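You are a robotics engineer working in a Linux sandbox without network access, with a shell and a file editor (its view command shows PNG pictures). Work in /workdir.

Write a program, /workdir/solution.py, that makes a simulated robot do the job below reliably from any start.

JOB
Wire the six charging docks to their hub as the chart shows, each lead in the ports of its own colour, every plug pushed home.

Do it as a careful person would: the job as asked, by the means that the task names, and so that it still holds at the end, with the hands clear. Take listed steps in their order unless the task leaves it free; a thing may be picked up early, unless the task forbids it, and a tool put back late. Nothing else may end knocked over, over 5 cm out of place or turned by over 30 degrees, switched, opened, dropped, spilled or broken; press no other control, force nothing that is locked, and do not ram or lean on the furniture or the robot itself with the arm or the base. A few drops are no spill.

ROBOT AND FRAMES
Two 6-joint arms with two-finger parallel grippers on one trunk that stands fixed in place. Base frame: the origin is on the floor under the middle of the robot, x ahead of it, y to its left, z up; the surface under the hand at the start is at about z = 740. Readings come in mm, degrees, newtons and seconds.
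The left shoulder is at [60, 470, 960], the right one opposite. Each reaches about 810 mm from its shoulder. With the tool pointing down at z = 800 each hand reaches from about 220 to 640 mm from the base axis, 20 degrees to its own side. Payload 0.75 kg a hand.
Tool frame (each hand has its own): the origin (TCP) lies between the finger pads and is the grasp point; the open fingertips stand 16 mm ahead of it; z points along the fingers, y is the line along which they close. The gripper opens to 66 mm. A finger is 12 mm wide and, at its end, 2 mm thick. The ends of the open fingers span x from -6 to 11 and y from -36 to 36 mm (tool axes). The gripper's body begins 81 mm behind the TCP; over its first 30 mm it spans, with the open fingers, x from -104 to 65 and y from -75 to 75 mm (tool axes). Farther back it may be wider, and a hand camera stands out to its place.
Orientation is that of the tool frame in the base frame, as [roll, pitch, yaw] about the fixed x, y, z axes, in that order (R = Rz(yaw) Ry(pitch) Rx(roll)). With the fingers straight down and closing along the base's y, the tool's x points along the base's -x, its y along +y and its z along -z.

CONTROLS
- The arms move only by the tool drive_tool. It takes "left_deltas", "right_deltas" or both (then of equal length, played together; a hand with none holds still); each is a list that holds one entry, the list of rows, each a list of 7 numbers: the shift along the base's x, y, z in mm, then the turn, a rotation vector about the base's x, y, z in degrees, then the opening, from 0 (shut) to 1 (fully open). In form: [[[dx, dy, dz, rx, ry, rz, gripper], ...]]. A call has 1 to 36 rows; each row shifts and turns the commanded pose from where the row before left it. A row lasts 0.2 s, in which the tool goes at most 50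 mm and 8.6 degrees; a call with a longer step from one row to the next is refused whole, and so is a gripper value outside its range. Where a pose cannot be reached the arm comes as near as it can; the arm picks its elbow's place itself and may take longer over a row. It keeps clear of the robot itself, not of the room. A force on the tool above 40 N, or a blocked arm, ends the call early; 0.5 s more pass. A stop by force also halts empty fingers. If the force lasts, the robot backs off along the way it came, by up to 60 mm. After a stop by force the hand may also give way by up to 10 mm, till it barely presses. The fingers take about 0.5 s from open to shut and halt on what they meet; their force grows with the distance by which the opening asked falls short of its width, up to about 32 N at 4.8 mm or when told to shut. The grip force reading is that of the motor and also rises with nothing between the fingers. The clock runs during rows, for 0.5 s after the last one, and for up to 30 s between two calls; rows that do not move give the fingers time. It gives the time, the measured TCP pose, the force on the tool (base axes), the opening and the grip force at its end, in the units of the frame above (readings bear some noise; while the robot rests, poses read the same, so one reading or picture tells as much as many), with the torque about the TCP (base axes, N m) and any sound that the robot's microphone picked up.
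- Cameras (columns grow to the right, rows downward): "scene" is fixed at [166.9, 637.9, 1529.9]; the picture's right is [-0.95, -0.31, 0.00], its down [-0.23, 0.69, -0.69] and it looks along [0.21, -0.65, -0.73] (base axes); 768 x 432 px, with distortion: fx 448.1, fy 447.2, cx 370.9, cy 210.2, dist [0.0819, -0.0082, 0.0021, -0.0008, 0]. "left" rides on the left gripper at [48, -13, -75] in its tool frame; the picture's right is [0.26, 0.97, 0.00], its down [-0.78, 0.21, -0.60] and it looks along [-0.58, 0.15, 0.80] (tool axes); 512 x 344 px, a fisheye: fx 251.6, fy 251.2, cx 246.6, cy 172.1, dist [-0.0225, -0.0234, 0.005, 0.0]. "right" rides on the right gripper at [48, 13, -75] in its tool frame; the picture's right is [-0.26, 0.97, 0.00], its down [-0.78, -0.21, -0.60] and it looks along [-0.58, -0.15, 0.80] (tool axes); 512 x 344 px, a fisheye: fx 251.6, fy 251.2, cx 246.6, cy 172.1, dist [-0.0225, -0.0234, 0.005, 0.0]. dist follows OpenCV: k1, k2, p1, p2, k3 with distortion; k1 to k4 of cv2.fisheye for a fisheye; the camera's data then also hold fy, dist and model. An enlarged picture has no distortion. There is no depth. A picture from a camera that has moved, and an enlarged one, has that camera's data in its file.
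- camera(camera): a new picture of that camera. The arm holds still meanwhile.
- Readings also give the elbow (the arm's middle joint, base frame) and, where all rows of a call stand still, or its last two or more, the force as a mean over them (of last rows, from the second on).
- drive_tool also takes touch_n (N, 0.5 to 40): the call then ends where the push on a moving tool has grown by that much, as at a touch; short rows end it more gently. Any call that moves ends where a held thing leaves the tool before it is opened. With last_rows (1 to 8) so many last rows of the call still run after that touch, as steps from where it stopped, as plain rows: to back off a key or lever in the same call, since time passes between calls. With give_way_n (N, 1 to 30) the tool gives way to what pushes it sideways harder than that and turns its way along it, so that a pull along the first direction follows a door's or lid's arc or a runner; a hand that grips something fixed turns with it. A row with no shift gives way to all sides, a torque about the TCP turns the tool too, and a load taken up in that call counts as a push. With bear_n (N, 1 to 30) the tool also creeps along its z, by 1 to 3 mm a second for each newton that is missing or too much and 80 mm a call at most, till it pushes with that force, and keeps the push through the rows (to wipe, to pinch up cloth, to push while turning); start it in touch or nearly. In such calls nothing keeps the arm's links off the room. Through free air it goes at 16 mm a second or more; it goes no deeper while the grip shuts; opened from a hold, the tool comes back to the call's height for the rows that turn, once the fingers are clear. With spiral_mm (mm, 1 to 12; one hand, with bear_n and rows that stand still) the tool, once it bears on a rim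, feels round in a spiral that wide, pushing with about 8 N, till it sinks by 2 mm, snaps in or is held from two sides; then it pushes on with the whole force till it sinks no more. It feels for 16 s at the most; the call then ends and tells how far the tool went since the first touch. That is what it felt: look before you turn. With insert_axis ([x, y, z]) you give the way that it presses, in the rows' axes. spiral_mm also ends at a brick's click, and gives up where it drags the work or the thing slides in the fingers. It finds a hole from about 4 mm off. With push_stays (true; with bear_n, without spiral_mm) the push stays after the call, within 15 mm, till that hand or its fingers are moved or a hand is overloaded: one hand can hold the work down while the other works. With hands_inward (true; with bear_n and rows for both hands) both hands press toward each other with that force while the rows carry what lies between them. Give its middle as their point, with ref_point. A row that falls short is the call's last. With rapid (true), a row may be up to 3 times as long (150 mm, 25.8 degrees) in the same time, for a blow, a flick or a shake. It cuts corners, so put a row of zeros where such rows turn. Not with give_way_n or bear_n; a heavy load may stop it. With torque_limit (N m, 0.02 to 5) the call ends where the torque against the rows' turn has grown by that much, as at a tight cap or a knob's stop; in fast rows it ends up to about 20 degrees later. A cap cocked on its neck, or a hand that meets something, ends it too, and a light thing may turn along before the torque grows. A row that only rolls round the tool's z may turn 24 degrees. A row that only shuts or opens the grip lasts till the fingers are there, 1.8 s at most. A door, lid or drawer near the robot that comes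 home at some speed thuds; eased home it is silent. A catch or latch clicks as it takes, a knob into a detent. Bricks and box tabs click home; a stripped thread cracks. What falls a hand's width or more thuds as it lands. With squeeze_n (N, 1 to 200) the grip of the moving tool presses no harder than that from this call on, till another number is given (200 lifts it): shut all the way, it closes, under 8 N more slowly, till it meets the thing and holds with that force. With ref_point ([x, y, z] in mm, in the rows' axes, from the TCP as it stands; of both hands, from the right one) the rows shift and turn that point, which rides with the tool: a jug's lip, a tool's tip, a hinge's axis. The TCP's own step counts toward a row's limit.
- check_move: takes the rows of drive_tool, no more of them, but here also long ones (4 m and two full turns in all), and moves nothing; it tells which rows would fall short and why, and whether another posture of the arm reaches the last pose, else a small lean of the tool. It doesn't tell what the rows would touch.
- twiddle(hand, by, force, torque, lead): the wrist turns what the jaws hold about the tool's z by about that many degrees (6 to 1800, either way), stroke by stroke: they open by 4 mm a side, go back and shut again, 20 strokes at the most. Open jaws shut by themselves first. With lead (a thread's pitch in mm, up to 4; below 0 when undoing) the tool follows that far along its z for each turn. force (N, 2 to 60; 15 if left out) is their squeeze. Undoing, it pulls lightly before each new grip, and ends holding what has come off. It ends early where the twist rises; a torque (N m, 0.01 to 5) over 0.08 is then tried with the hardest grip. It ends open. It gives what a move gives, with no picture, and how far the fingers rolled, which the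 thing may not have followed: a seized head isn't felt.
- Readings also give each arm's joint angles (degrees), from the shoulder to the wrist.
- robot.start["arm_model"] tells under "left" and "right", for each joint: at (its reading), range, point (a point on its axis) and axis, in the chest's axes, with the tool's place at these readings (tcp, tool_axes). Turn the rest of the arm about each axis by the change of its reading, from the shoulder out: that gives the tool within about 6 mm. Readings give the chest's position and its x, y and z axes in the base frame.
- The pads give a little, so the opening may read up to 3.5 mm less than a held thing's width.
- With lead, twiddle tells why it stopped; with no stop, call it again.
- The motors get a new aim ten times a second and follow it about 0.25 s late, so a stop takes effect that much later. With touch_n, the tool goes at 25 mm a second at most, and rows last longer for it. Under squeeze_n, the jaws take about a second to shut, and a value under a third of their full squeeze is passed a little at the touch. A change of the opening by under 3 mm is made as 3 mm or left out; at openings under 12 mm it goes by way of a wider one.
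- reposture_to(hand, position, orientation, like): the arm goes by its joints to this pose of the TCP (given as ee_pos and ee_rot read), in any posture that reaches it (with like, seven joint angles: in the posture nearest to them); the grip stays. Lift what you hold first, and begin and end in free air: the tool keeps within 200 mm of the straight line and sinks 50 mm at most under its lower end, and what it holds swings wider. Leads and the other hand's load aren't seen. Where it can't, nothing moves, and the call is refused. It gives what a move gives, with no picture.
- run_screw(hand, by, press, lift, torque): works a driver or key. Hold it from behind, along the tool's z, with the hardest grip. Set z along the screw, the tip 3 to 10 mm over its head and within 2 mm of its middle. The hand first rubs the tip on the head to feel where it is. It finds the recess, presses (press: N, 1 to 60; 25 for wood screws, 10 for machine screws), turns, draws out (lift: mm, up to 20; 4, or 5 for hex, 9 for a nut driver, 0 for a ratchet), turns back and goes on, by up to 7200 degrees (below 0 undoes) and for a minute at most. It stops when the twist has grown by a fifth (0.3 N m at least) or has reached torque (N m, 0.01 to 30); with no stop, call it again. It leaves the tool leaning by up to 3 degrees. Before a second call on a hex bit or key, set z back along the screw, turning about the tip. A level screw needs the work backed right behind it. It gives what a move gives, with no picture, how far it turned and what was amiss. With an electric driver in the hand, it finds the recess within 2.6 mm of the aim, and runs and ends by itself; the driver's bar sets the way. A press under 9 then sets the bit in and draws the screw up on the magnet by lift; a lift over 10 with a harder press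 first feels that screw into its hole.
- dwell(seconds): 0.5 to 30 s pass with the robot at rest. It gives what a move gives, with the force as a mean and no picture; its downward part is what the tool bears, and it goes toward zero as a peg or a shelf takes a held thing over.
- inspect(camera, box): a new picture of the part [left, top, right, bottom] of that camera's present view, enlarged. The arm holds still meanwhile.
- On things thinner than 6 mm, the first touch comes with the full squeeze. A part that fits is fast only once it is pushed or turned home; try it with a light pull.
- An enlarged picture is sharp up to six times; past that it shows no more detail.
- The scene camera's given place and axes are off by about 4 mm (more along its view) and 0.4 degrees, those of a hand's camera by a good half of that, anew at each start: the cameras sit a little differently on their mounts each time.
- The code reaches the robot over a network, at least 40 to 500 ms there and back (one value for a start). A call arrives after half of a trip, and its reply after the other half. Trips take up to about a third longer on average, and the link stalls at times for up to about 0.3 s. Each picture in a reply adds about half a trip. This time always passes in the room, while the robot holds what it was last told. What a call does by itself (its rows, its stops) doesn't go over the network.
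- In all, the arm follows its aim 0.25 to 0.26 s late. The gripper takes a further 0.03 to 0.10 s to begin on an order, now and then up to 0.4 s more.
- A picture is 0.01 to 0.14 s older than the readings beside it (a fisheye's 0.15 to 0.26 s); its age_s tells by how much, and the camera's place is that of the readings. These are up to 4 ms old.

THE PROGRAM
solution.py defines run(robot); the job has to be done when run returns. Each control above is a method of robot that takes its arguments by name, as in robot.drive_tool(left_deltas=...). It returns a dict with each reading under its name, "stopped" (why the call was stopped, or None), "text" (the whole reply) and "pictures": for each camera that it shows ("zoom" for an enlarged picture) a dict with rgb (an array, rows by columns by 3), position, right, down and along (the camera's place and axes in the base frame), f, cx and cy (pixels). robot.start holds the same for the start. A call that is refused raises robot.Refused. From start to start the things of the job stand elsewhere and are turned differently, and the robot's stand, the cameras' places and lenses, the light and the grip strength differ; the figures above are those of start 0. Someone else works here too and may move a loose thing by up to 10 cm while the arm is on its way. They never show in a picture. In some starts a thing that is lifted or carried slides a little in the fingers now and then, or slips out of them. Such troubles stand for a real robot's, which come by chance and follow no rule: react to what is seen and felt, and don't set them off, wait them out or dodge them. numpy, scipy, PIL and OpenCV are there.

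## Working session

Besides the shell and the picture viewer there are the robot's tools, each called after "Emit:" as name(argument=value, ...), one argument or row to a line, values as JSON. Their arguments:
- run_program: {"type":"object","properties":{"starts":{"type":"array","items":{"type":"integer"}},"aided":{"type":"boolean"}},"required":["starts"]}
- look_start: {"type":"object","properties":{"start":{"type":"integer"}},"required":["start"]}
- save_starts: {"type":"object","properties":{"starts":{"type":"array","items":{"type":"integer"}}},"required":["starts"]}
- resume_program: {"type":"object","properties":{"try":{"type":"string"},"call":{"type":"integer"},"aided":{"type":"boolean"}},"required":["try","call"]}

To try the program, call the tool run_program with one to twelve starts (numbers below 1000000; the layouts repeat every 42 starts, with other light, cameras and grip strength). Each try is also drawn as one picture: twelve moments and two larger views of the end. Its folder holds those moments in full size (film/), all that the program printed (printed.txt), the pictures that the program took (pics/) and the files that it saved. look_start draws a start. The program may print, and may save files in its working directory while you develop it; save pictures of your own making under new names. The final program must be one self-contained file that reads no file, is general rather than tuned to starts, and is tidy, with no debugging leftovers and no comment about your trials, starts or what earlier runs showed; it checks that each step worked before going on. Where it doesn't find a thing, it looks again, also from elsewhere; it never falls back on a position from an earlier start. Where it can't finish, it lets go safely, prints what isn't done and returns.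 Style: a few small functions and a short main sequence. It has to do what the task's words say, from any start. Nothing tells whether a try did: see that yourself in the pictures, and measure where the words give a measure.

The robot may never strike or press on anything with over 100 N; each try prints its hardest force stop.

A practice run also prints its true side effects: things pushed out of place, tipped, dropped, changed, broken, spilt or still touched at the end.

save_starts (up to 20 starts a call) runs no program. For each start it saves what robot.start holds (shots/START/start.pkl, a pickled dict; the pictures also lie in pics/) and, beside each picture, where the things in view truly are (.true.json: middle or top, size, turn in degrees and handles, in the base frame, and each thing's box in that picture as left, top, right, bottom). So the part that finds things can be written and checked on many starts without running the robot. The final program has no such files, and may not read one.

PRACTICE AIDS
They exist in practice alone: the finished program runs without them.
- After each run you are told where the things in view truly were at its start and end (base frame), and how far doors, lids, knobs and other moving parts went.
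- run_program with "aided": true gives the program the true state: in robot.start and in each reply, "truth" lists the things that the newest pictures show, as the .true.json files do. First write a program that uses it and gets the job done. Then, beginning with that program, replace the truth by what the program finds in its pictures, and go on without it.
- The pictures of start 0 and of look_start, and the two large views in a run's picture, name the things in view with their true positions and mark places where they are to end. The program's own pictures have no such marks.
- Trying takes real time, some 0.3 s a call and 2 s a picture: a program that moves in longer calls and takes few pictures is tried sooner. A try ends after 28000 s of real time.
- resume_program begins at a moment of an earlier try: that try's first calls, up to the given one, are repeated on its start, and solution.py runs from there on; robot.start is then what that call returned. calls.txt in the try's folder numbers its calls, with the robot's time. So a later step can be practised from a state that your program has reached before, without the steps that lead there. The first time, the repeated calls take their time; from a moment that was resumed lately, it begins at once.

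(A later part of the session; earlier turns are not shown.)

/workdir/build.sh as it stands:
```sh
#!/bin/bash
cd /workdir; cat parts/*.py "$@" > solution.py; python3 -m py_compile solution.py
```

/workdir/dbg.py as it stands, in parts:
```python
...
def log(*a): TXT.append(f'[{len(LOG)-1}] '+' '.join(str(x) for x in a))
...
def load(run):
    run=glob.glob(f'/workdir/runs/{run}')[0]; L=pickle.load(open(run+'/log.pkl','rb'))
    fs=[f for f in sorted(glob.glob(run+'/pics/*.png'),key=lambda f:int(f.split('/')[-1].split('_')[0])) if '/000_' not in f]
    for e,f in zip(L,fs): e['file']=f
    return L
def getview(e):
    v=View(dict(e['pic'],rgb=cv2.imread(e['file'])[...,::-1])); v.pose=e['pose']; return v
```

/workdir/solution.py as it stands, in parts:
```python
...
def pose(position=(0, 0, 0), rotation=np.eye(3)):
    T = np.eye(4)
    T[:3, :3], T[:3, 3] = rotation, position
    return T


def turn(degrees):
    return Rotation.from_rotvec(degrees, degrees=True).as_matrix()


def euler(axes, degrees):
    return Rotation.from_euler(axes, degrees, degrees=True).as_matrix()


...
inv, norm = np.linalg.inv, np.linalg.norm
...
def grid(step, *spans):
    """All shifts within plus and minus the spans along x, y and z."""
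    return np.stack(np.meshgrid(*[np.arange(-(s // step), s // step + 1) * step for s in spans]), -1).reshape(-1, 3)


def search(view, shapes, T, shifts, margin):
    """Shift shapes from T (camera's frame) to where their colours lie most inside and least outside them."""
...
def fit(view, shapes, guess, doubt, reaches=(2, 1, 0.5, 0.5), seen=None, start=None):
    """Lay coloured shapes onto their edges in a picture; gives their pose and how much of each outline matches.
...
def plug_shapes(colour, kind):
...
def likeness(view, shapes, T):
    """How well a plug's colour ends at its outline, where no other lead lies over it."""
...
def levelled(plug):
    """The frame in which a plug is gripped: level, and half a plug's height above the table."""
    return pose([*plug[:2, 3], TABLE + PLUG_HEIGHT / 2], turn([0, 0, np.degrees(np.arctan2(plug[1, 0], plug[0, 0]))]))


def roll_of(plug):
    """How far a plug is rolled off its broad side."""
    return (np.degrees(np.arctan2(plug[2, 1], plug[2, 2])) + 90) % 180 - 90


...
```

View /workdir/v/a.png

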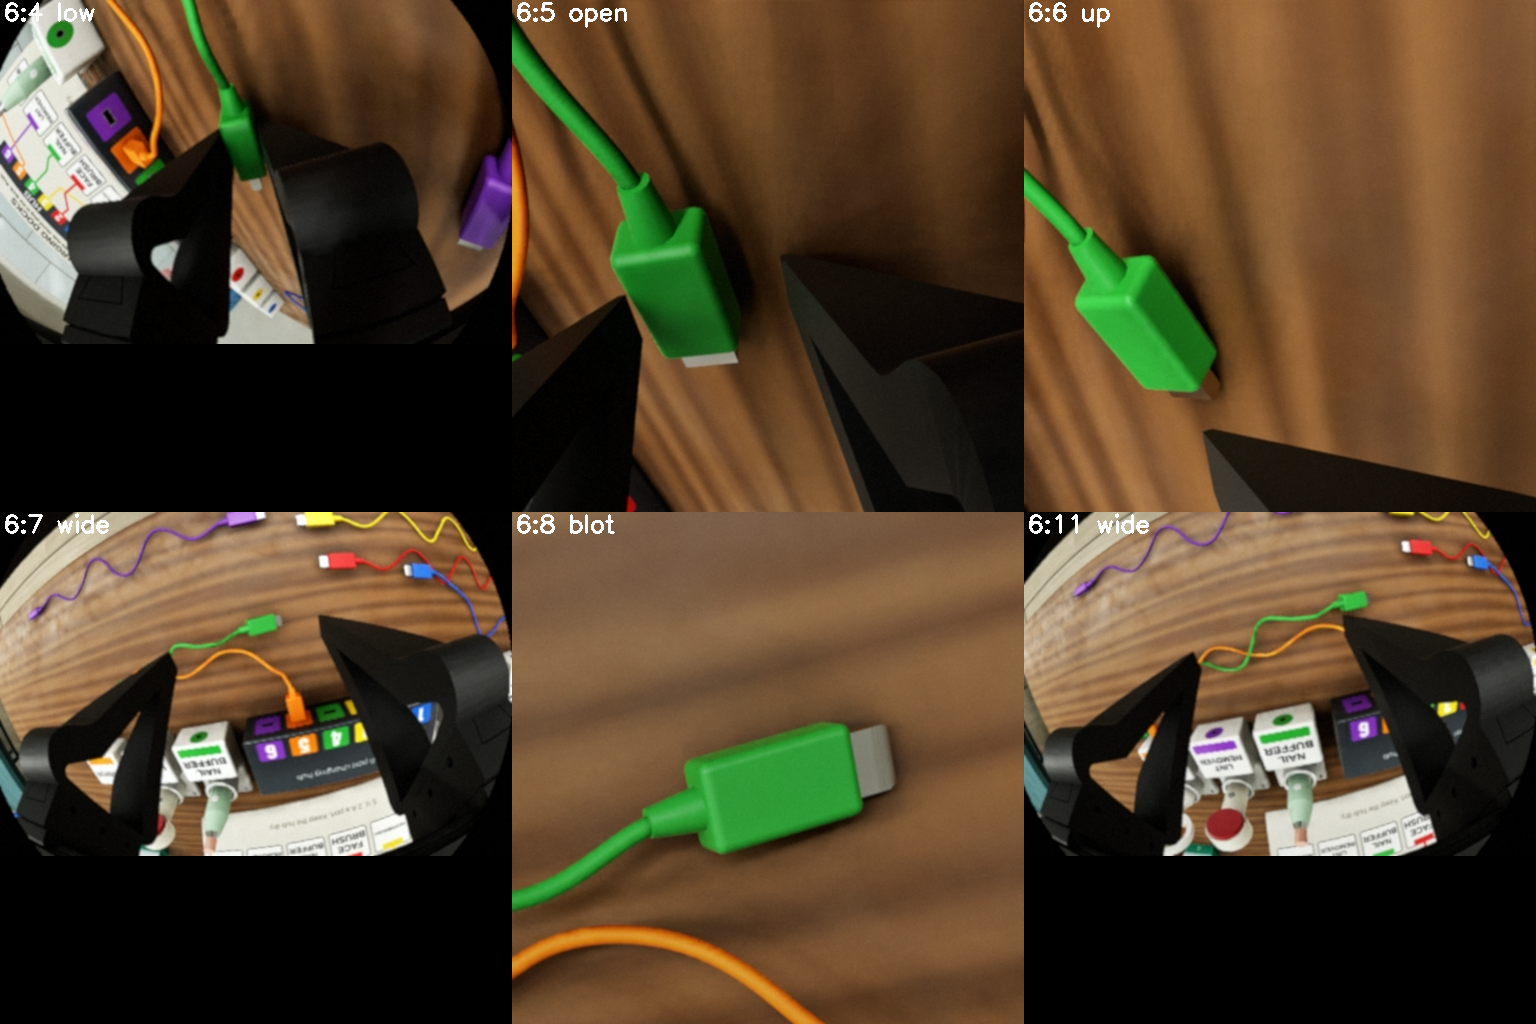

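```bash
cd /workdir
cat > t20.py <<'E'
import glob,re,sys
from solution import *
from multiprocessing import Pool
def hyp(v,c,kind,T0):
    shapes=plug_shapes(c,kind)
    _,T=search(v,shapes,inv(v.pose)@T0,grid(2,4,4,0)@T0[:3,:3],1.5)
    T,m=fit(v,shapes,T,[3,3,3,12,5,5],(3,2,1,1,.5),free_outline)
    return likeness(v,shapes,T),m[0],(v.pose@T)[2,3]
def one(a):
    run,k,c,P,lab=a; L=load(run); v=getview(L[k]); lv=levelled(P)
    return lab,run,k,c,hyp(v,c,'round',lv),hyp(v,c,'flat',lv@pose([0,0,2.5],turn([90,0,0])))
if __name__=='__main__':
    jobs=[]
    for run in [r.split('/')[1] for p in ('021','022','020') for r in sorted(glob.glob(f'runs/{p}*'))]:
        txt=open(f'runs/{run}/log.txt').read(); seen=[]
        for m in re.finditer(r'\[(\d+)\] lying (\w+) (\w+) \[([^\]]*)\] \[([^\]]*)\] \[([^\]]*)\]',txt):
            k,c,kind=int(m[1]),m[2],m[3]; P=pose(np.array(m[5].split(),float),euler('xyz',np.array(m[6].split(),float)))
            if max(map(float,m[4].split()))<.7: continue
            standing=kind=='flat' and abs(roll_of(P))>60 or (run,k) in [('021_start6',x) for x in(61,65,70,160)]+[('021_start8',x) for x in(78,87,92,97)]
            if standing: jobs.append((run,k,c,P,'S'))
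            elif kind=='round' and sum(norm(P[:3,3]-s)<5 for s in seen)<2: jobs.append((run,k,c,P,'R')); seen.append(P[:3,3])
    R=Pool(4).map(one,jobs); pickle.dump(R,open('t20.pkl','wb'))
    for lab in 'SR':
        r=sorted([x for x in R if x[0]==lab],key=lambda x:(x[5][1]-x[4][1])*(1 if lab=='S' else -1)); print(lab,len(r))
        for x in r[:16]: print('  ',x[1:4],np.array(x[4]),np.array(x[5]))
        print(' dlike',np.percentile([x[5][0]-x[4][0] for x in r],[0,5,50,95,100]),'dhit',np.percentile([x[5][1]-x[4][1] for x in r],[0,5,50,95,100]))
E
./build.sh dbg.py; python3 t20.py
```

```text
S 42
   ('021_start8', 97, 'green') [  0.94   0.72 745.4 ] [  0.94   0.52 747.97]
   ('021_start8', 166, 'green') [  0.87   0.68 745.1 ] [  0.94   0.55 747.56]
   ('021_start8', 192, 'green') [  0.92   0.73 746.02] [  0.94   0.64 746.57]
   ('021_start8', 92, 'green') [  0.87   0.72 744.94] [  0.94   0.66 743.73]
   ('021_start6', 165, 'green') [  0.95   0.88 747.6 ] [  0.94   0.82 747.52]
   ('022_start6', 33, 'green') [  0.94   0.92 746.47] [  0.95   0.89 746.55]
   ('021_start6', 194, 'green') [  0.84   0.83 744.97] [  0.95   0.82 747.86]
   ('021_start8', 212, 'green') [  0.95   0.76 745.93] [  0.95   0.77 746.66]
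   ('021_start6', 176, 'green') [  0.91   0.88 746.08] [  0.94   0.9  747.18]
   ('021_start8', 199, 'green') [  0.86   0.76 746.36] [  0.95   0.78 746.54]
   ('021_start8', 209, 'green') [  0.94   0.76 747.14] [  0.95   0.78 746.25]
   ('021_start8', 201, 'green') [  0.92   0.75 746.67] [  0.95   0.79 747.78]
   ('021_start6', 182, 'green') [  0.94   0.88 746.17] [  0.95   0.94 745.7 ]
   ('021_start6', 156, 'green') [  0.96   0.82 748.21] [  0.94   0.89 747.04]
   ('021_start6', 173, 'green') [  0.92   0.86 745.47] [  0.94   0.94 746.56]
   ('021_start8', 83, 'green') [  0.88   0.82 744.36] [  0.94   0.91 744.32]
 dlike [-0.04 -0.03  0.02  0.11  0.24] dhit [-0.2  -0.09  0.11  0.5   0.57]
R 171
   ('021_start24', 84, 'green') [  1.     0.59 744.15] [  0.8    0.76 748.07]
   ('020_start2', 124, 'blue') [  0.97   0.59 743.15] [  0.74   0.75 747.34]
   ('021_start20', 107, 'blue') [  0.96   0.61 743.65] [  0.84   0.74 747.04]
   ('020_start8', 105, 'blue') [  0.97   0.7  742.96] [  0.82   0.82 747.28]
   ('020_start4', 73, 'blue') [  0.99   0.72 743.37] [  0.85   0.76 749.35]
   ('021_start22', 99, 'blue') [  0.98   0.64 744.78] [  0.78   0.65 748.51]
   ('021_start8', 131, 'blue') [  0.97   0.71 743.87] [  0.86   0.71 748.23]
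   ('021_start8', 80, 'green') [  1.     0.71 745.6 ] [  0.91   0.7  744.63]
   ('021_start23', 40, 'blue') [  0.98   0.87 743.65] [  0.84   0.83 749.1 ]
   ('021_start14', 99, 'blue') [  0.95   0.73 744.37] [  0.83   0.68 747.92]
   ('021_start0', 70, 'green') [  0.98   0.81 746.33] [  0.9    0.72 746.95]
   ('020_start6', 68, 'green') [  0.95   0.68 743.71] [  0.88   0.56 747.49]
   ('021_start25', 43, 'blue') [  0.98   0.92 744.45] [  0.91   0.79 746.86]
   ('021_start0', 94, 'blue') [  0.98   0.91 744.27] [  0.8    0.77 751.36]
   ('020_start9', 61, 'red') [  0.91   0.87 747.62] [  0.84   0.73 746.45]
   ('021_start24', 102, 'blue') [  0.83   0.6  744.11] [  0.61   0.46 748.76]
 dlike [-0.27 -0.23 -0.13 -0.05 -0.02] dhit [-0.48 -0.38 -0.25 -0.04  0.17]
```

```bash
cd /workdir && wc -l parts/*.py && cat build.sh && cat ed.py
```

```text
  217 parts/10_arm.py
  152 parts/20_sight.py
   40 parts/30_shapes.py
   99 parts/35_plan.py
  230 parts/40_find.py
  526 parts/50_work.py
 1264 total
#!/bin/bash
cd /workdir; cat parts/*.py "$@" > solution.py; python3 -m py_compile solution.py
def sub(path, old, new):
    path='parts/'+path
    s=open(path).read(); assert s.count(old)==1, (path, old, s.count(old)); open(path,'w').write(s.replace(old,new))
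def between(path, a, b, new):
    path='parts/'+path
    s=open(path).read(); i=s.index(a); j=s.index(b,i); open(path,'w').write(s[:i]+new+s[j:])
A,S,H,P,F,W='10_arm.py','20_sight.py','30_shapes.py','35_plan.py','40_find.py','50_work.py'
```

```bash
cd /workdir && cat parts/10_arm.py parts/20_sight.py
```

```text
from contextlib import suppress
from itertools import islice, product
from typing import NamedTuple

import cv2
import numpy as np
from scipy.optimize import least_squares
from scipy.spatial.transform import Rotation

# ---------------------------------------------------------------- poses


def pose(position=(0, 0, 0), rotation=np.eye(3)):
    T = np.eye(4)
    T[:3, :3], T[:3, 3] = rotation, position
    return T


def turn(degrees):
    return Rotation.from_rotvec(degrees, degrees=True).as_matrix()


def euler(axes, degrees):
    return Rotation.from_euler(axes, degrees, degrees=True).as_matrix()


def turn_of(R):
    return Rotation.from_matrix(R[:3, :3]).as_rotvec(degrees=True)


def carry(T, points):
    return np.asarray(points, float) @ T[:3, :3].T + T[:3, 3]


def shifted(T, shift):
    return pose(T[:3, 3] + shift, T[:3, :3])


def step_between(A, B):
    """Shift and turn, in base axes, that lead from pose A to pose B."""
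    return np.r_[B[:3, 3] - A[:3, 3], turn_of(B[:3, :3] @ A[:3, :3].T)]


def stepped(T, step):
    return pose(T[:3, 3] + step[:3], turn(step[3:]) @ T[:3, :3])


inv, norm = np.linalg.inv, np.linalg.norm

# ---------------------------------------------------------------- arms

JOINTS = [0, 1, 3, 4, 5, 6]
PLAY = np.array([0.08, 1.1, 0.38, 0.01, 0.05, 0.01])    # degrees by which friction makes a joint trail
JITTER = np.array([0.05, 0.07, 0.1, 0.2, 0.12, 0.22])   # degrees by which like moves differ
FLEX = np.array([0.45, 0.15, 0.145, 0.95, 0.26, 1.0])   # degrees by which a joint gives per N m
SPARE = np.array([5, 2, 5, 8, 5, 8])                    # degrees kept from the joints' ends
FLANGE = turn([0, 90, 0])
MAX_OPENING = 66.0


class Setback(Exception):
    """A step didn't work out."""


class Lost(Setback):
    """A thing can't be found or reached."""


class Arm:
    """One arm, driven with allowance for the friction, sag and reading errors of its joints."""

    def __init__(self, robot, side):
        self.robot, self.side, self.reading = robot, side, robot.start
        self.sign = 1 if side == "left" else -1
        model, chest = robot.start["arm_model"][side], np.round(robot.start["chest position"])
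        points = np.array([*model["point"], model["tcp"]])[[1, 3, 5, 7]] + chest
        self.shoulder, self.links = points[0], norm(np.diff(points, axis=0), axis=1)
        self.limits = np.array(model["range"])[JOINTS].T + [SPARE, -SPARE]
        home = pose(points[3], turn(turn_of(np.array(model["tool_axes"]).T)))
        self.senses, self.zero = np.array([-self.sign, 1, 1, -self.sign, 1, -self.sign]), 0
        self.zero = np.array(model["at"])[JOINTS] - self.postures(home)[0]
        self.aim, self.opening = self.read_tool(), MAX_OPENING
        self.sag, self.play = np.zeros(6), PLAY.copy()
        self.doubt = np.array([np.diag([1, (0.2 * p) ** 2]) for p in PLAY])
        self.lens = View(robot.start["pictures"][side])
        self.read_mount = inv(home) @ self.lens.pose
        self.error, self.mount = np.zeros(6), self.read_mount
        self.pad_sides, self.pad_depths, self.heard_snap = [], [], False

    def get(self, name):
        return np.array(self.reading[f"{self.side}_{name}"])

    def read_tool(self):
        return pose(self.get("ee_pos"), euler("xyz", self.get("ee_rot")))

    def joints(self):
        return self.solve(self.read_tool(), self.get("joint angles")[JOINTS]) + self.error

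    def tool(self):
        return self.forward(self.joints())

    def forward(self, q):
        a = (q - self.zero) * self.senses
        upper, lower = euler("ZY", [a[0], a[1] - 90]), euler("ZY", [a[0], a[1] + a[2] - 90])
        flange = lower @ euler("XYX", a[3:])
        return pose(self.shoulder + self.links @ [upper[:, 0], lower[:, 0], flange[:, 0]], flange @ FLANGE)

    def postures(self, T):
        """The joint angles, with the wrist bent either way, that put the tool at T."""
        (x, y, z), (a, b, _) = carry(T, [0, 0, -self.links[2]]) - self.shoulder, self.links
        bend = np.arccos(np.clip((x * x + y * y + z * z - a * a - b * b) / (2 * a * b), -1, 1))
        lift = np.arctan2(np.hypot(x, y), z) - np.arctan2(b * np.sin(bend), a + b * np.cos(bend))
        arm = np.degrees([np.arctan2(y, x), lift, bend])
        wrist = euler("ZY", [arm[0], arm[1] + arm[2] - 90]).T @ T[:3, :3] @ FLANGE.T
        a = np.r_[arm, Rotation.from_matrix(wrist).as_euler("XYX", degrees=True)]
        return (np.array([a, a * [1, 1, 1, 1, -1, 1] + [0, 0, 0, 180, 0, 180]]) * self.senses + self.zero + 180) % 360 - 180

    def solve(self, T, near):
        return near + min((self.postures(T) - near + 180) % 360 - 180, key=norm)

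    def command(self, q, way=0):
        """The pose to ask for so that joints that turn this way come to rest at q."""
        return self.forward(q - self.error + self.sag + way * self.play)

    def strain(self, q, point, force):
        """How far the joints give at q when a point that rides with the tool pushes with this force."""
        local = carry(inv(self.forward(q)), point)
        return FLEX * np.degrees([(carry(self.forward(q + d), local) - point) @ force for d in np.eye(6) / 1000])

    def went_through(self, reading):
        """Take in a reply; after a stop, the commanded pose is wherever the arm has got to."""
        self.reading = reading
        self.heard_snap |= "snap" in reading["text"]
        if reading["stopped"] or "out of reach" in reading["text"]:
            log("STOPPED", self.side, reading["stopped"], notes(reading))  # DBG
            self.aim = self.command(self.joints())
            self.doubt[:, 0, 0] += 1
            return False
        return True

    def send(self, aims):
        """Drive the commanded pose through these poses; False if the robot stopped short."""
        rows = []
        for aim in aims:
            step = step_between(self.aim, aim)
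            n = int(max(norm(step[:3]) / 49, norm(step[3:]) / 8.4)) + 1
            rows += [[*(step / n), self.opening / MAX_OPENING]] * n
            self.aim = aim
        return all(self.went_through(self.robot.drive_tool(**{self.side + "_deltas": [rows[i:i + 36]]}))
                   for i in range(0, len(rows), 36))

    def learn(self, miss, way, travel):
        """Kalman update of each joint's sag and play from how far a move fell short."""
        for j, P in enumerate(self.doubt):
            P += np.diag([(0.02 * travel) ** 2 + 0.02 ** 2, (0.002 * travel * PLAY[j]) ** 2])
            if way[j]:
                h = np.array([1, way[j]])
                gain = P @ h / (h @ P @ h + JITTER[j] ** 2)
                self.sag[j] += gain[0] * miss[j]
                self.play[j] = np.clip(self.play[j] + gain[1] * miss[j], 0.4 * PLAY[j], 1.8 * PLAY[j])
                P -= np.outer(gain, h @ P)

    def move(self, *goals, speed=15.0, free=True):
        """Go in straight lines through the goals (speed in mm a row), in free air unless told otherwise."""
        start = q = self.joints()
        here, aims = self.tool(), []
        for goal in goals:
            step = step_between(here, goal)
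            n = int(max(norm(step[:3]) / speed, norm(step[3:]) / 6)) + 1
            for k in range(1, n + 1):
                last, q = q, self.solve(stepped(here, step * k / n), q)
                way = np.sign(q - last) * (abs(q - last) * n > 0.6 * JITTER)
                aims.append(self.command(q, way))
            here = goal
        if not self.send(aims + aims[-1:] * 3 + [self.command(q, way * [1, 0.2, 0.4, 1, 1, 1])]):
            raise Setback(f"the {self.side} arm stopped short")
        if free:
            self.learn(q - self.joints(), way, abs(q - start).max())

    def swing(self, q):
        """Go by the joints to this posture and come to rest there."""
        start = self.joints()
        way = np.sign(q - start)
        aim, like = self.command(q, way), np.insert(q - self.error, 2, 0)
        angles = Rotation.from_matrix(aim[:3, :3]).as_euler("xyz", degrees=True)
        try:
            reading = self.robot.reposture_to(hand=self.side, position=aim[:3, 3].tolist(),
                                              orientation=angles.tolist(), like=like.tolist())
            self.aim = aim
            went = self.went_through(reading) and self.went_through(self.robot.dwell(seconds=0.6))
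        except self.robot.Refused:
            log("REFUSED", start, q)  # DBG
            steps = np.linspace(start, q, int(abs(q - start).max() / 4) + 2)[1:]
            went = self.send([self.command(p, way) for p in steps] + [aim] * 3)
        if not went or abs(q - self.joints()).max() > 20:
            raise Setback(f"the {self.side} arm stopped short")
        self.learn(q - self.joints(), way * (abs(q - start) > 3), abs(q - start).max())

    def grip(self, opening):
        self.opening = opening
        self.send([self.aim] * 4)

    def look(self, point=None, span=0):
        """A picture from this hand; with a point, enlarged to about span mm round it."""
        if point is None:
            view = View(self.robot.camera(camera=self.side)["pictures"][self.side])
        else:
            point = carry(inv(self.tool() @ self.mount), point)
            size = np.array(self.lens.rgb.shape[1::-1])
            half = np.clip(span / 2 * self.lens.focus[0] / norm(point), 30, size[1] / 2)
            middle = np.clip(self.lens.pixels(point), half, size - half)
            box = [int(c) for c in (*(middle - half), *(middle + half))]
            view = View(self.robot.inspect(camera=self.side, box=box)["pictures"]["zoom"])
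        view.joints = self.solve(view.pose @ inv(self.read_mount), self.joints())
        view.pose = self.forward(view.joints + self.error) @ self.mount
        keep(self, view)  # DBG
        return view


# ---------------------------------------------------------------- sight

COLOURS = {  # in the order of the hub's ports: lowest and highest hue, least saturation, least chroma
    "blue": (200, 245, 0.35, 0.07), "red": (-15, 7, 0.4, 0.1), "yellow": (34, 62, 0.42, 0.18),
    "green": (90, 150, 0.28, 0.07), "orange": (7, 34, 0.35, 0.12), "purple": (255, 305, 0.28, 0.07)}
WOOD_HUE, WOOD_GLOW = 24.5, 0.9
GAMMA = 2.2


class View:
    """A picture with its camera's model; pose leads from the camera's frame to the base's."""

    def __init__(self, picture):
        self.light = cv2.GaussianBlur((picture["rgb"] / np.float32(255)) ** GAMMA, (0, 0), 0.7)
        self.rgb = cv2.GaussianBlur(picture["rgb"].astype(np.float32), (0, 0), 0.7)
        axes = np.c_[picture["right"], picture["down"], picture["along"]]
        self.pose = pose(picture["position"], turn(turn_of(axes)))
        self.focus = np.array([picture["f"], picture.get("fy", picture["f"])])
        self.centre = np.array([picture["cx"], picture["cy"]])
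        self.bend = picture["dist"] if picture.get("model") == "fisheye" else None
        self.picture = picture  # DBG
        self.hsv, self.masks = cv2.cvtColor(self.rgb / 255, cv2.COLOR_RGB2HSV), {}

    def pixels(self, points):
        """Where points, given in the camera's frame, lie in the picture."""
        side, depth = points[..., :2], points[..., 2:]
        if self.bend is None:
            return side / np.maximum(depth, 1) * self.focus + self.centre
        off = norm(side, axis=-1, keepdims=True) + 1e-9
        angle = np.minimum(np.arctan2(off, depth), 1.5)
        return side / off * angle * np.polyval([*self.bend[::-1], 1], angle ** 2) * self.focus + self.centre

    def scale(self, point):
        """Pixels per mm at a point in the camera's frame."""
        return norm(self.pixels(point + np.eye(3)) - self.pixels(point)) / np.sqrt(2)

    def mask(self, colour):
        """How surely, from 0 to 1, each pixel has this colour; warm colours are judged against the wood."""
        if colour not in self.masks:
            hue, sat, val = cv2.split(self.hsv)
            hue, (low, high, pale, dull) = (hue + 30) % 360 - 30, COLOURS[colour]
            wood = (abs(hue - 26) < 10) & (abs(sat - 0.55) < 0.28) & (abs(val - 0.5) < 0.3)
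            warmth = ramp(hue, 0, 25) * (hue < 75)
            hue = hue - 12 * val ** 3 * warmth
            hue -= (np.median(np.r_[hue[wood], [WOOD_HUE] * 2000]) - WOOD_HUE) * warmth
            sure = ramp(np.minimum(hue - low, high - hue), -2, 2) * ramp(sat / pale, 0.8, 1.2) * ramp(sat * val / dull, 0.7, 1.3)
            if colour == "orange":
                glow = sat + 0.5 * val + 0.012 * np.maximum(WOOD_HUE - hue, 0)
                sure *= ramp(glow - np.median(np.r_[glow[wood], [WOOD_GLOW] * 2000]), 0.16, 0.26)
            self.masks[colour] = sure.astype(np.float32)
        return self.masks[colour]


def ramp(x, low, high):
    return np.clip((x - low) / (high - low), 0, 1)


def sample(image, pixels):
    return cv2.remap(image, pixels.astype(np.float32), None, cv2.INTER_LINEAR)


def outline(view, T, points, spacing=1.0):
    """Points along the outline of a convex shape at T in the camera's frame, with outward normals."""
    pixels = view.pixels(carry(T, points))
    hull = cv2.convexHull(pixels.astype(np.float32), returnPoints=False)[:, 0]
    hull = np.r_[hull, hull[0]]
    along = np.r_[0, np.cumsum(norm(np.diff(points[hull], axis=0), axis=1))]
    at = np.arange(spacing / 2, along[-1], spacing)
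    edge = np.diff(pixels[hull], axis=0)[np.searchsorted(along, at) - 1]
    normals = edge[:, ::-1] * [1, -1] / (norm(edge, axis=1, keepdims=True) + 1e-9)
    return np.transpose([np.interp(at, along, c) for c in points[hull].T]), normals


def covered(view, points, pixels, margin):
    """Which pixels lie behind the convex body with these points in the camera's frame."""
    hull = cv2.convexHull(view.pixels(points).astype(np.float32))
    return np.array([cv2.pointPolygonTest(hull, p, True) > -margin for p in pixels.tolist()])


def edges(view, colour, pixels, normals, reach):
    """How far along each normal the colour ends (nan where it doesn't)."""
    steps = np.arange(-reach - 6, reach + 7)
    line = pixels[:, None] + steps[:, None] * normals[:, None]
    rgb, inside = sample(view.light, line), sample(view.mask(colour), line)
    slope = norm(rgb[:, 2:] - rgb[:, :-2], axis=2)
    drop = (inside[:, :-10] + inside[:, 2:-8] - inside[:, 8:-2] - inside[:, 10:]) / 2
    score = slope[:, 4:-4] * np.clip(drop, 0, 1) ** 2 * np.exp(-0.5 * (steps[5:-5] / reach) ** 2)
    row, best = np.arange(len(line))[:, None], score.argmax(axis=1)[:, None]
    near = best + 4 + np.arange(-3, 4)
    weight = np.maximum(slope[row, near] - 0.5 * slope[row, near].max(axis=1, keepdims=True), 0) + 1e-9
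    found = (weight * steps[near + 1]).sum(axis=1) / weight.sum(axis=1)
    framed = ((line > 0) & (line < np.array(view.rgb.shape[1::-1]) - 1))[row, near].all(axis=(1, 2))
    return np.where((drop[row, best][:, 0] > 0.4) & framed, found, np.nan)


def grid(step, *spans):
    """All shifts within plus and minus the spans along x, y and z."""
    return np.stack(np.meshgrid(*[np.arange(-(s // step), s // step + 1) * step for s in spans]), -1).reshape(-1, 3)


def search(view, shapes, T, shifts, margin):
    """Shift shapes from T (camera's frame) to where their colours lie most inside and least outside them."""
    scores, shifts = 0, shifts @ T[:3, :3].T
    for colour, points, sign in shapes:
        rim, normals = outline(view, T, points, 2.5 * margin)
        pixels = view.pixels(carry(T, rim) + shifts[:, None])
        out = sign * normals * margin * view.scale(T[:3, 3])
        mask = view.mask(colour)
        scores = scores + (sample(mask, pixels - out) - sample(mask, pixels + out)).mean(axis=1) / len(shapes)
    return scores.max(), shifted(T, shifts[scores.argmax()])


def nudged(T, x):
    return T @ pose(x[:3], turn(x[3:]))


def fit(view, shapes, guess, doubt, reaches=(2, 1, 0.5, 0.5), seen=None, start=None):
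    """Lay coloured shapes onto their edges in a picture; gives their pose and how much of each outline matches.

    A shape is (colour, points, 1 for a blot or -1 for a hole). The guess is a pose in the camera's frame,
    doubt its spread in mm and degrees along the shapes' axes. Outlines count only where seen allows.
    """
    x, doubt = step_between(np.eye(4), np.eye(4) if start is None else inv(guess) @ start), np.array(doubt, float)
    for reach in reaches:
        T = nudged(guess, x)
        scale = view.scale(T[:3, 3])
        parts = [(outline(view, T, points), colour, sign) for colour, points, sign in shapes]
        points = np.concatenate([p for (p, _), _, _ in parts])
        normals = np.concatenate([n * sign for (_, n), _, sign in parts])
        owner = np.concatenate([[i] * len(p) for i, ((p, _), _, _) in enumerate(parts)])
        pixels = view.pixels(carry(T, points))
        found = np.concatenate([edges(view, colour, pixels[owner == i], normals[owner == i], int(reach * scale) + 2)
                                for i, (_, colour, _) in enumerate(parts)])
        shown = np.ones(len(points), bool) if seen is None else seen(view, T, points, owner)
        use = np.isfinite(found) & shown

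        def misses(x):
            return ((view.pixels(carry(nudged(guess, x), points[use])) - pixels[use]) * normals[use]).sum(1) - found[use]

        spread = max(0.25 * reach * scale, 0.5)
        for _ in range(4):
            miss = misses(x)
            J = np.transpose([(misses(x + d) - miss) / 0.01 for d in np.eye(6) * 0.01])
            weight = 1 / (1 + (miss / spread) ** 2) ** 2 / (2 * spread) ** 2
            x -= np.linalg.solve(J.T * weight @ J + np.diag(doubt ** -2), J.T * weight @ miss + x / doubt ** 2)
    hit = np.zeros(len(points))
    hit[use] = abs(misses(x)) < max(0.35 * scale, 1.0)
    if DEBUG is not None: DEBUG.append((view, view.pixels(carry(nudged(guess, x), points)), hit, shown, normals, pixels + normals * found[:, None]))  # DBG
    return nudged(guess, x), np.bincount(owner, hit) / np.maximum(np.bincount(owner, shown), 1)
DEBUG = None  # DBG
```

```bash
cd /workdir && cat parts/30_shapes.py parts/35_plan.py
```

```text
# ---------------------------------------------------------------- the things (mm)
# Frames have x into the port and z up; a port's origin is on its face, a plug's in the middle of its body.

TABLE, PORT_HEIGHT, PITCH = 740.0, 30.0, 36.0
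NOSE, PLUG_HEIGHT = 15.0, 12.0
CORD_LENGTH, CORD_STEP = 360.0, 4.0
SEAT = pose([-NOSE, 0, 0])
PLUG_WIDTH = {"flat": 17.0, "round": 13.0}
ROUNDING = {"flat": 2.0, "round": 4.0}


def plate(width, height, radius, centre=(0, 0, 0)):
    """Rim of a rounded rectangle across x."""
    a = np.radians(np.arange(3.75, 360, 7.5))
    ring = np.c_[0 * a, np.cos(a), np.sin(a)]
    return centre + ring * radius + np.sign(ring) * [0, width / 2 - radius, height / 2 - radius]


def plug_shapes(colour, kind):
    width, r = PLUG_WIDTH[kind], ROUNDING[kind]
    body = [plate(width - 2 * (r - s), PLUG_HEIGHT - 2 * (r - s), s, (x, 0, 0))
            for a in np.radians(np.linspace(0, 89, 7)) for s, d in [(r * np.cos(a), r - r * np.sin(a))]
            for x in (NOSE - d, d - NOSE)]
    sleeve = [plate(8.4, 8.4, 4.2, (-NOSE, 0, 0)), plate(5.6, 5.6, 2.8, (-NOSE - 10, 0, 0))]
    return [(colour, np.concatenate(body), 1), (colour, np.concatenate(sleeve), 1)]


def port_shapes(colour, kind, y=0.0):
    """The patch round a port, the mark on top of its housing, and the port's own rim."""
    if kind == "flat":
        patch, mark, hole = plate(28.2, 30.2, 2), plate(28.3, 25.2, 2)[:, ::-1] + [17.9, 0, 26.4], plate(13.7, 6, 0.1)
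    else:
        patch, mark, hole = plate(24, 24, 12), plate(56, 12.1, 2)[:, ::-1] + [10.7, 0, 16.15], plate(7.2, 7.2, 3.6)
    return [(colour, patch + [0, y, 0], 1), (colour, mark + [0, y, 0], 1), (colour, hole + [0, y, 0], -1)]


HUB_Y = {colour: (2.5 - i) * PITCH for i, colour in enumerate(COLOURS)}
HUB = [shape for colour, y in HUB_Y.items() for shape in port_shapes(colour, "flat", y)[:2]]


# ---------------------------------------------------------------- getting about

STAND_EDGE, STAND_TOP = 176.0, 910.0
STATION = [(0.0, 26.0), (62.0, 175.0)]  # front and top of the housings and of the devices, in the hub's frame
STATION_END = 385.0


def hand(position, yaw=0.0, tilt=0.0):
    """Tool pose with the fingers down, tilted to point ahead, and the camera behind them."""
    return pose(position, euler("ZY", [yaw, -tilt]) @ np.diag([-1.0, 1, -1]))


def finger(opening, side):
    """Corners of one finger in the tool's frame, from its tip up."""
    levels = ((16, -6, 6, 2), (-35, -25, 14, 22), (-60, -35, 24, 29))
    return np.array([[(x, side * (opening / 2 + y), z) for x in ends for y in (0, thick)] for z, *ends, thick in levels])


def hand_points(opening):
    """Points on the outside of the gripper, in the tool's frame."""
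    body = np.array([(-35, 76, -80), (15, 76, -80), (-35, 76, -110), (-116, 30, -118), (-97, 30, -92),
                     (62, 22, -85), (52, 22, -72), (35, 35, -150), (-35, 35, -150), (35, 35, -200)])
    fingers = [np.linspace(*finger(opening, side)[:2], 6).reshape(-1, 3) for side in (1, -1)]
    return np.r_[body, body * [1, -1, 1], *fingers, finger(opening, 1)[2], finger(opening, -1)[2]]


class Bench:
    """The two arms and what is known of the workplace."""

    def __init__(self, robot):
        self.arms = [Arm(robot, side) for side in ("left", "right")]
        self.hub = pose([420, -60, TABLE + PORT_HEIGHT])
        self.ports, self.last_seen = {}, {}    # by (colour, kind) of plug
        self.tries, self.pushed = [], []       # where plugs were reached for; which were pushed at their ports
        self.latched, self.home = set(), {}    # which were heard to snap in; the gaps of those seen home
        self.at_work, self.overview = None, None

    def clear(self, arm, q, opening, margin=3.0, plugs=()):
        """Whether the gripper is clear of the station, the table, the robot's stand and these seated plugs."""
        local = hand_points(opening)
        points, body = carry(arm.forward(q), local), local[:, 2] < -50
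        x, y, z = carry(inv(self.hub), points).T
        station = any(((abs(y) < STATION_END + margin) & (x > front - margin) & (z < top + margin)).any()
                      for front, top in STATION)
        for key in plugs:
            station |= (abs(carry(inv(self.ports[key]), points) + [22, 0, 10]) < [26, 14, 20]).all(axis=1).any()
        x, _, z = np.minimum(carry(arm.command(q), local), points + 6).T
        stand = ((x < STAND_EDGE + 14 * body) & (z < STAND_TOP)).any()
        return not station and not stand and points[body, 2].min() > TABLE + 14

    def posture(self, arm, poses, opening, wrist=10.0, plugs=()):
        """Joint angles at the first pose from which the arm can go straight on to the others, or None."""
        for first in sorted(arm.postures(poses[0]), key=lambda q: abs(q[3]) + 40 * (q[4] < 0)):
            qs = [arm.solve(T, first) for T in poses]
            if all((q > arm.limits[0]).all() and (q < arm.limits[1]).all() and 16 < q[2] - arm.zero[2] < 166
                   and wrist <= q[4] * np.sign(first[4]) < 110 and abs(q - first).max() < 50
                   and self.clear(arm, q, opening, plugs=plugs) for q in qs):
                return first
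        return None

    def swing(self, arm, q):
        """Swing to a posture, by way of a higher one if the direct way isn't clear."""
        start = arm.joints()
        middle, width = (start + q) / 2, max(arm.opening, 20)
        lowest = min(arm.tool()[2, 3], arm.forward(q)[2, 3], TABLE + 70) - 5
        for lift in (0, 40, 80, 130, 200):
            via = arm.solve(shifted(arm.forward(middle), [np.clip(330 - arm.forward(middle)[0, 3], -lift / 3, lift / 3), 0, lift]), middle)
            way = np.r_[np.linspace(start, via, 10)[2:], np.linspace(via, q, 10)[1:-2]]
            if all(self.clear(arm, p, width, 10) and arm.forward(p)[2, 3] > lowest for p in way):
                break
        log("swing", arm.side, lift, q)  # DBG
        if lift:
            arm.swing(via)
        arm.swing(q)

    def travel(self, arm, q):
        """Take this arm to a posture, with the other one out of its way."""
        if self.at_work not in (None, arm):
            self.park(self.at_work)
        self.at_work = arm
        self.swing(arm, q)

    def park(self, arm):
        self.swing(arm, self.posture(arm, [hand([320, 480 * arm.sign, 1020], 0, -10)], MAX_OPENING))
        self.at_work = None

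    def visit(self, poses, arms=None):
        """Take an open hand to the first of the poses that an arm can reach; gives that arm, or None."""
        for T in poses:
            for arm in arms or sorted(self.arms, key=lambda arm: -arm.sign * T[1, 3] - 60 * (arm is self.at_work)):
                q = self.posture(arm, [T], MAX_OPENING, 0)
                if q is not None:
                    self.travel(arm, q)
                    if arm.opening < MAX_OPENING:
                        arm.grip(MAX_OPENING)
                    return arm
        return None
```

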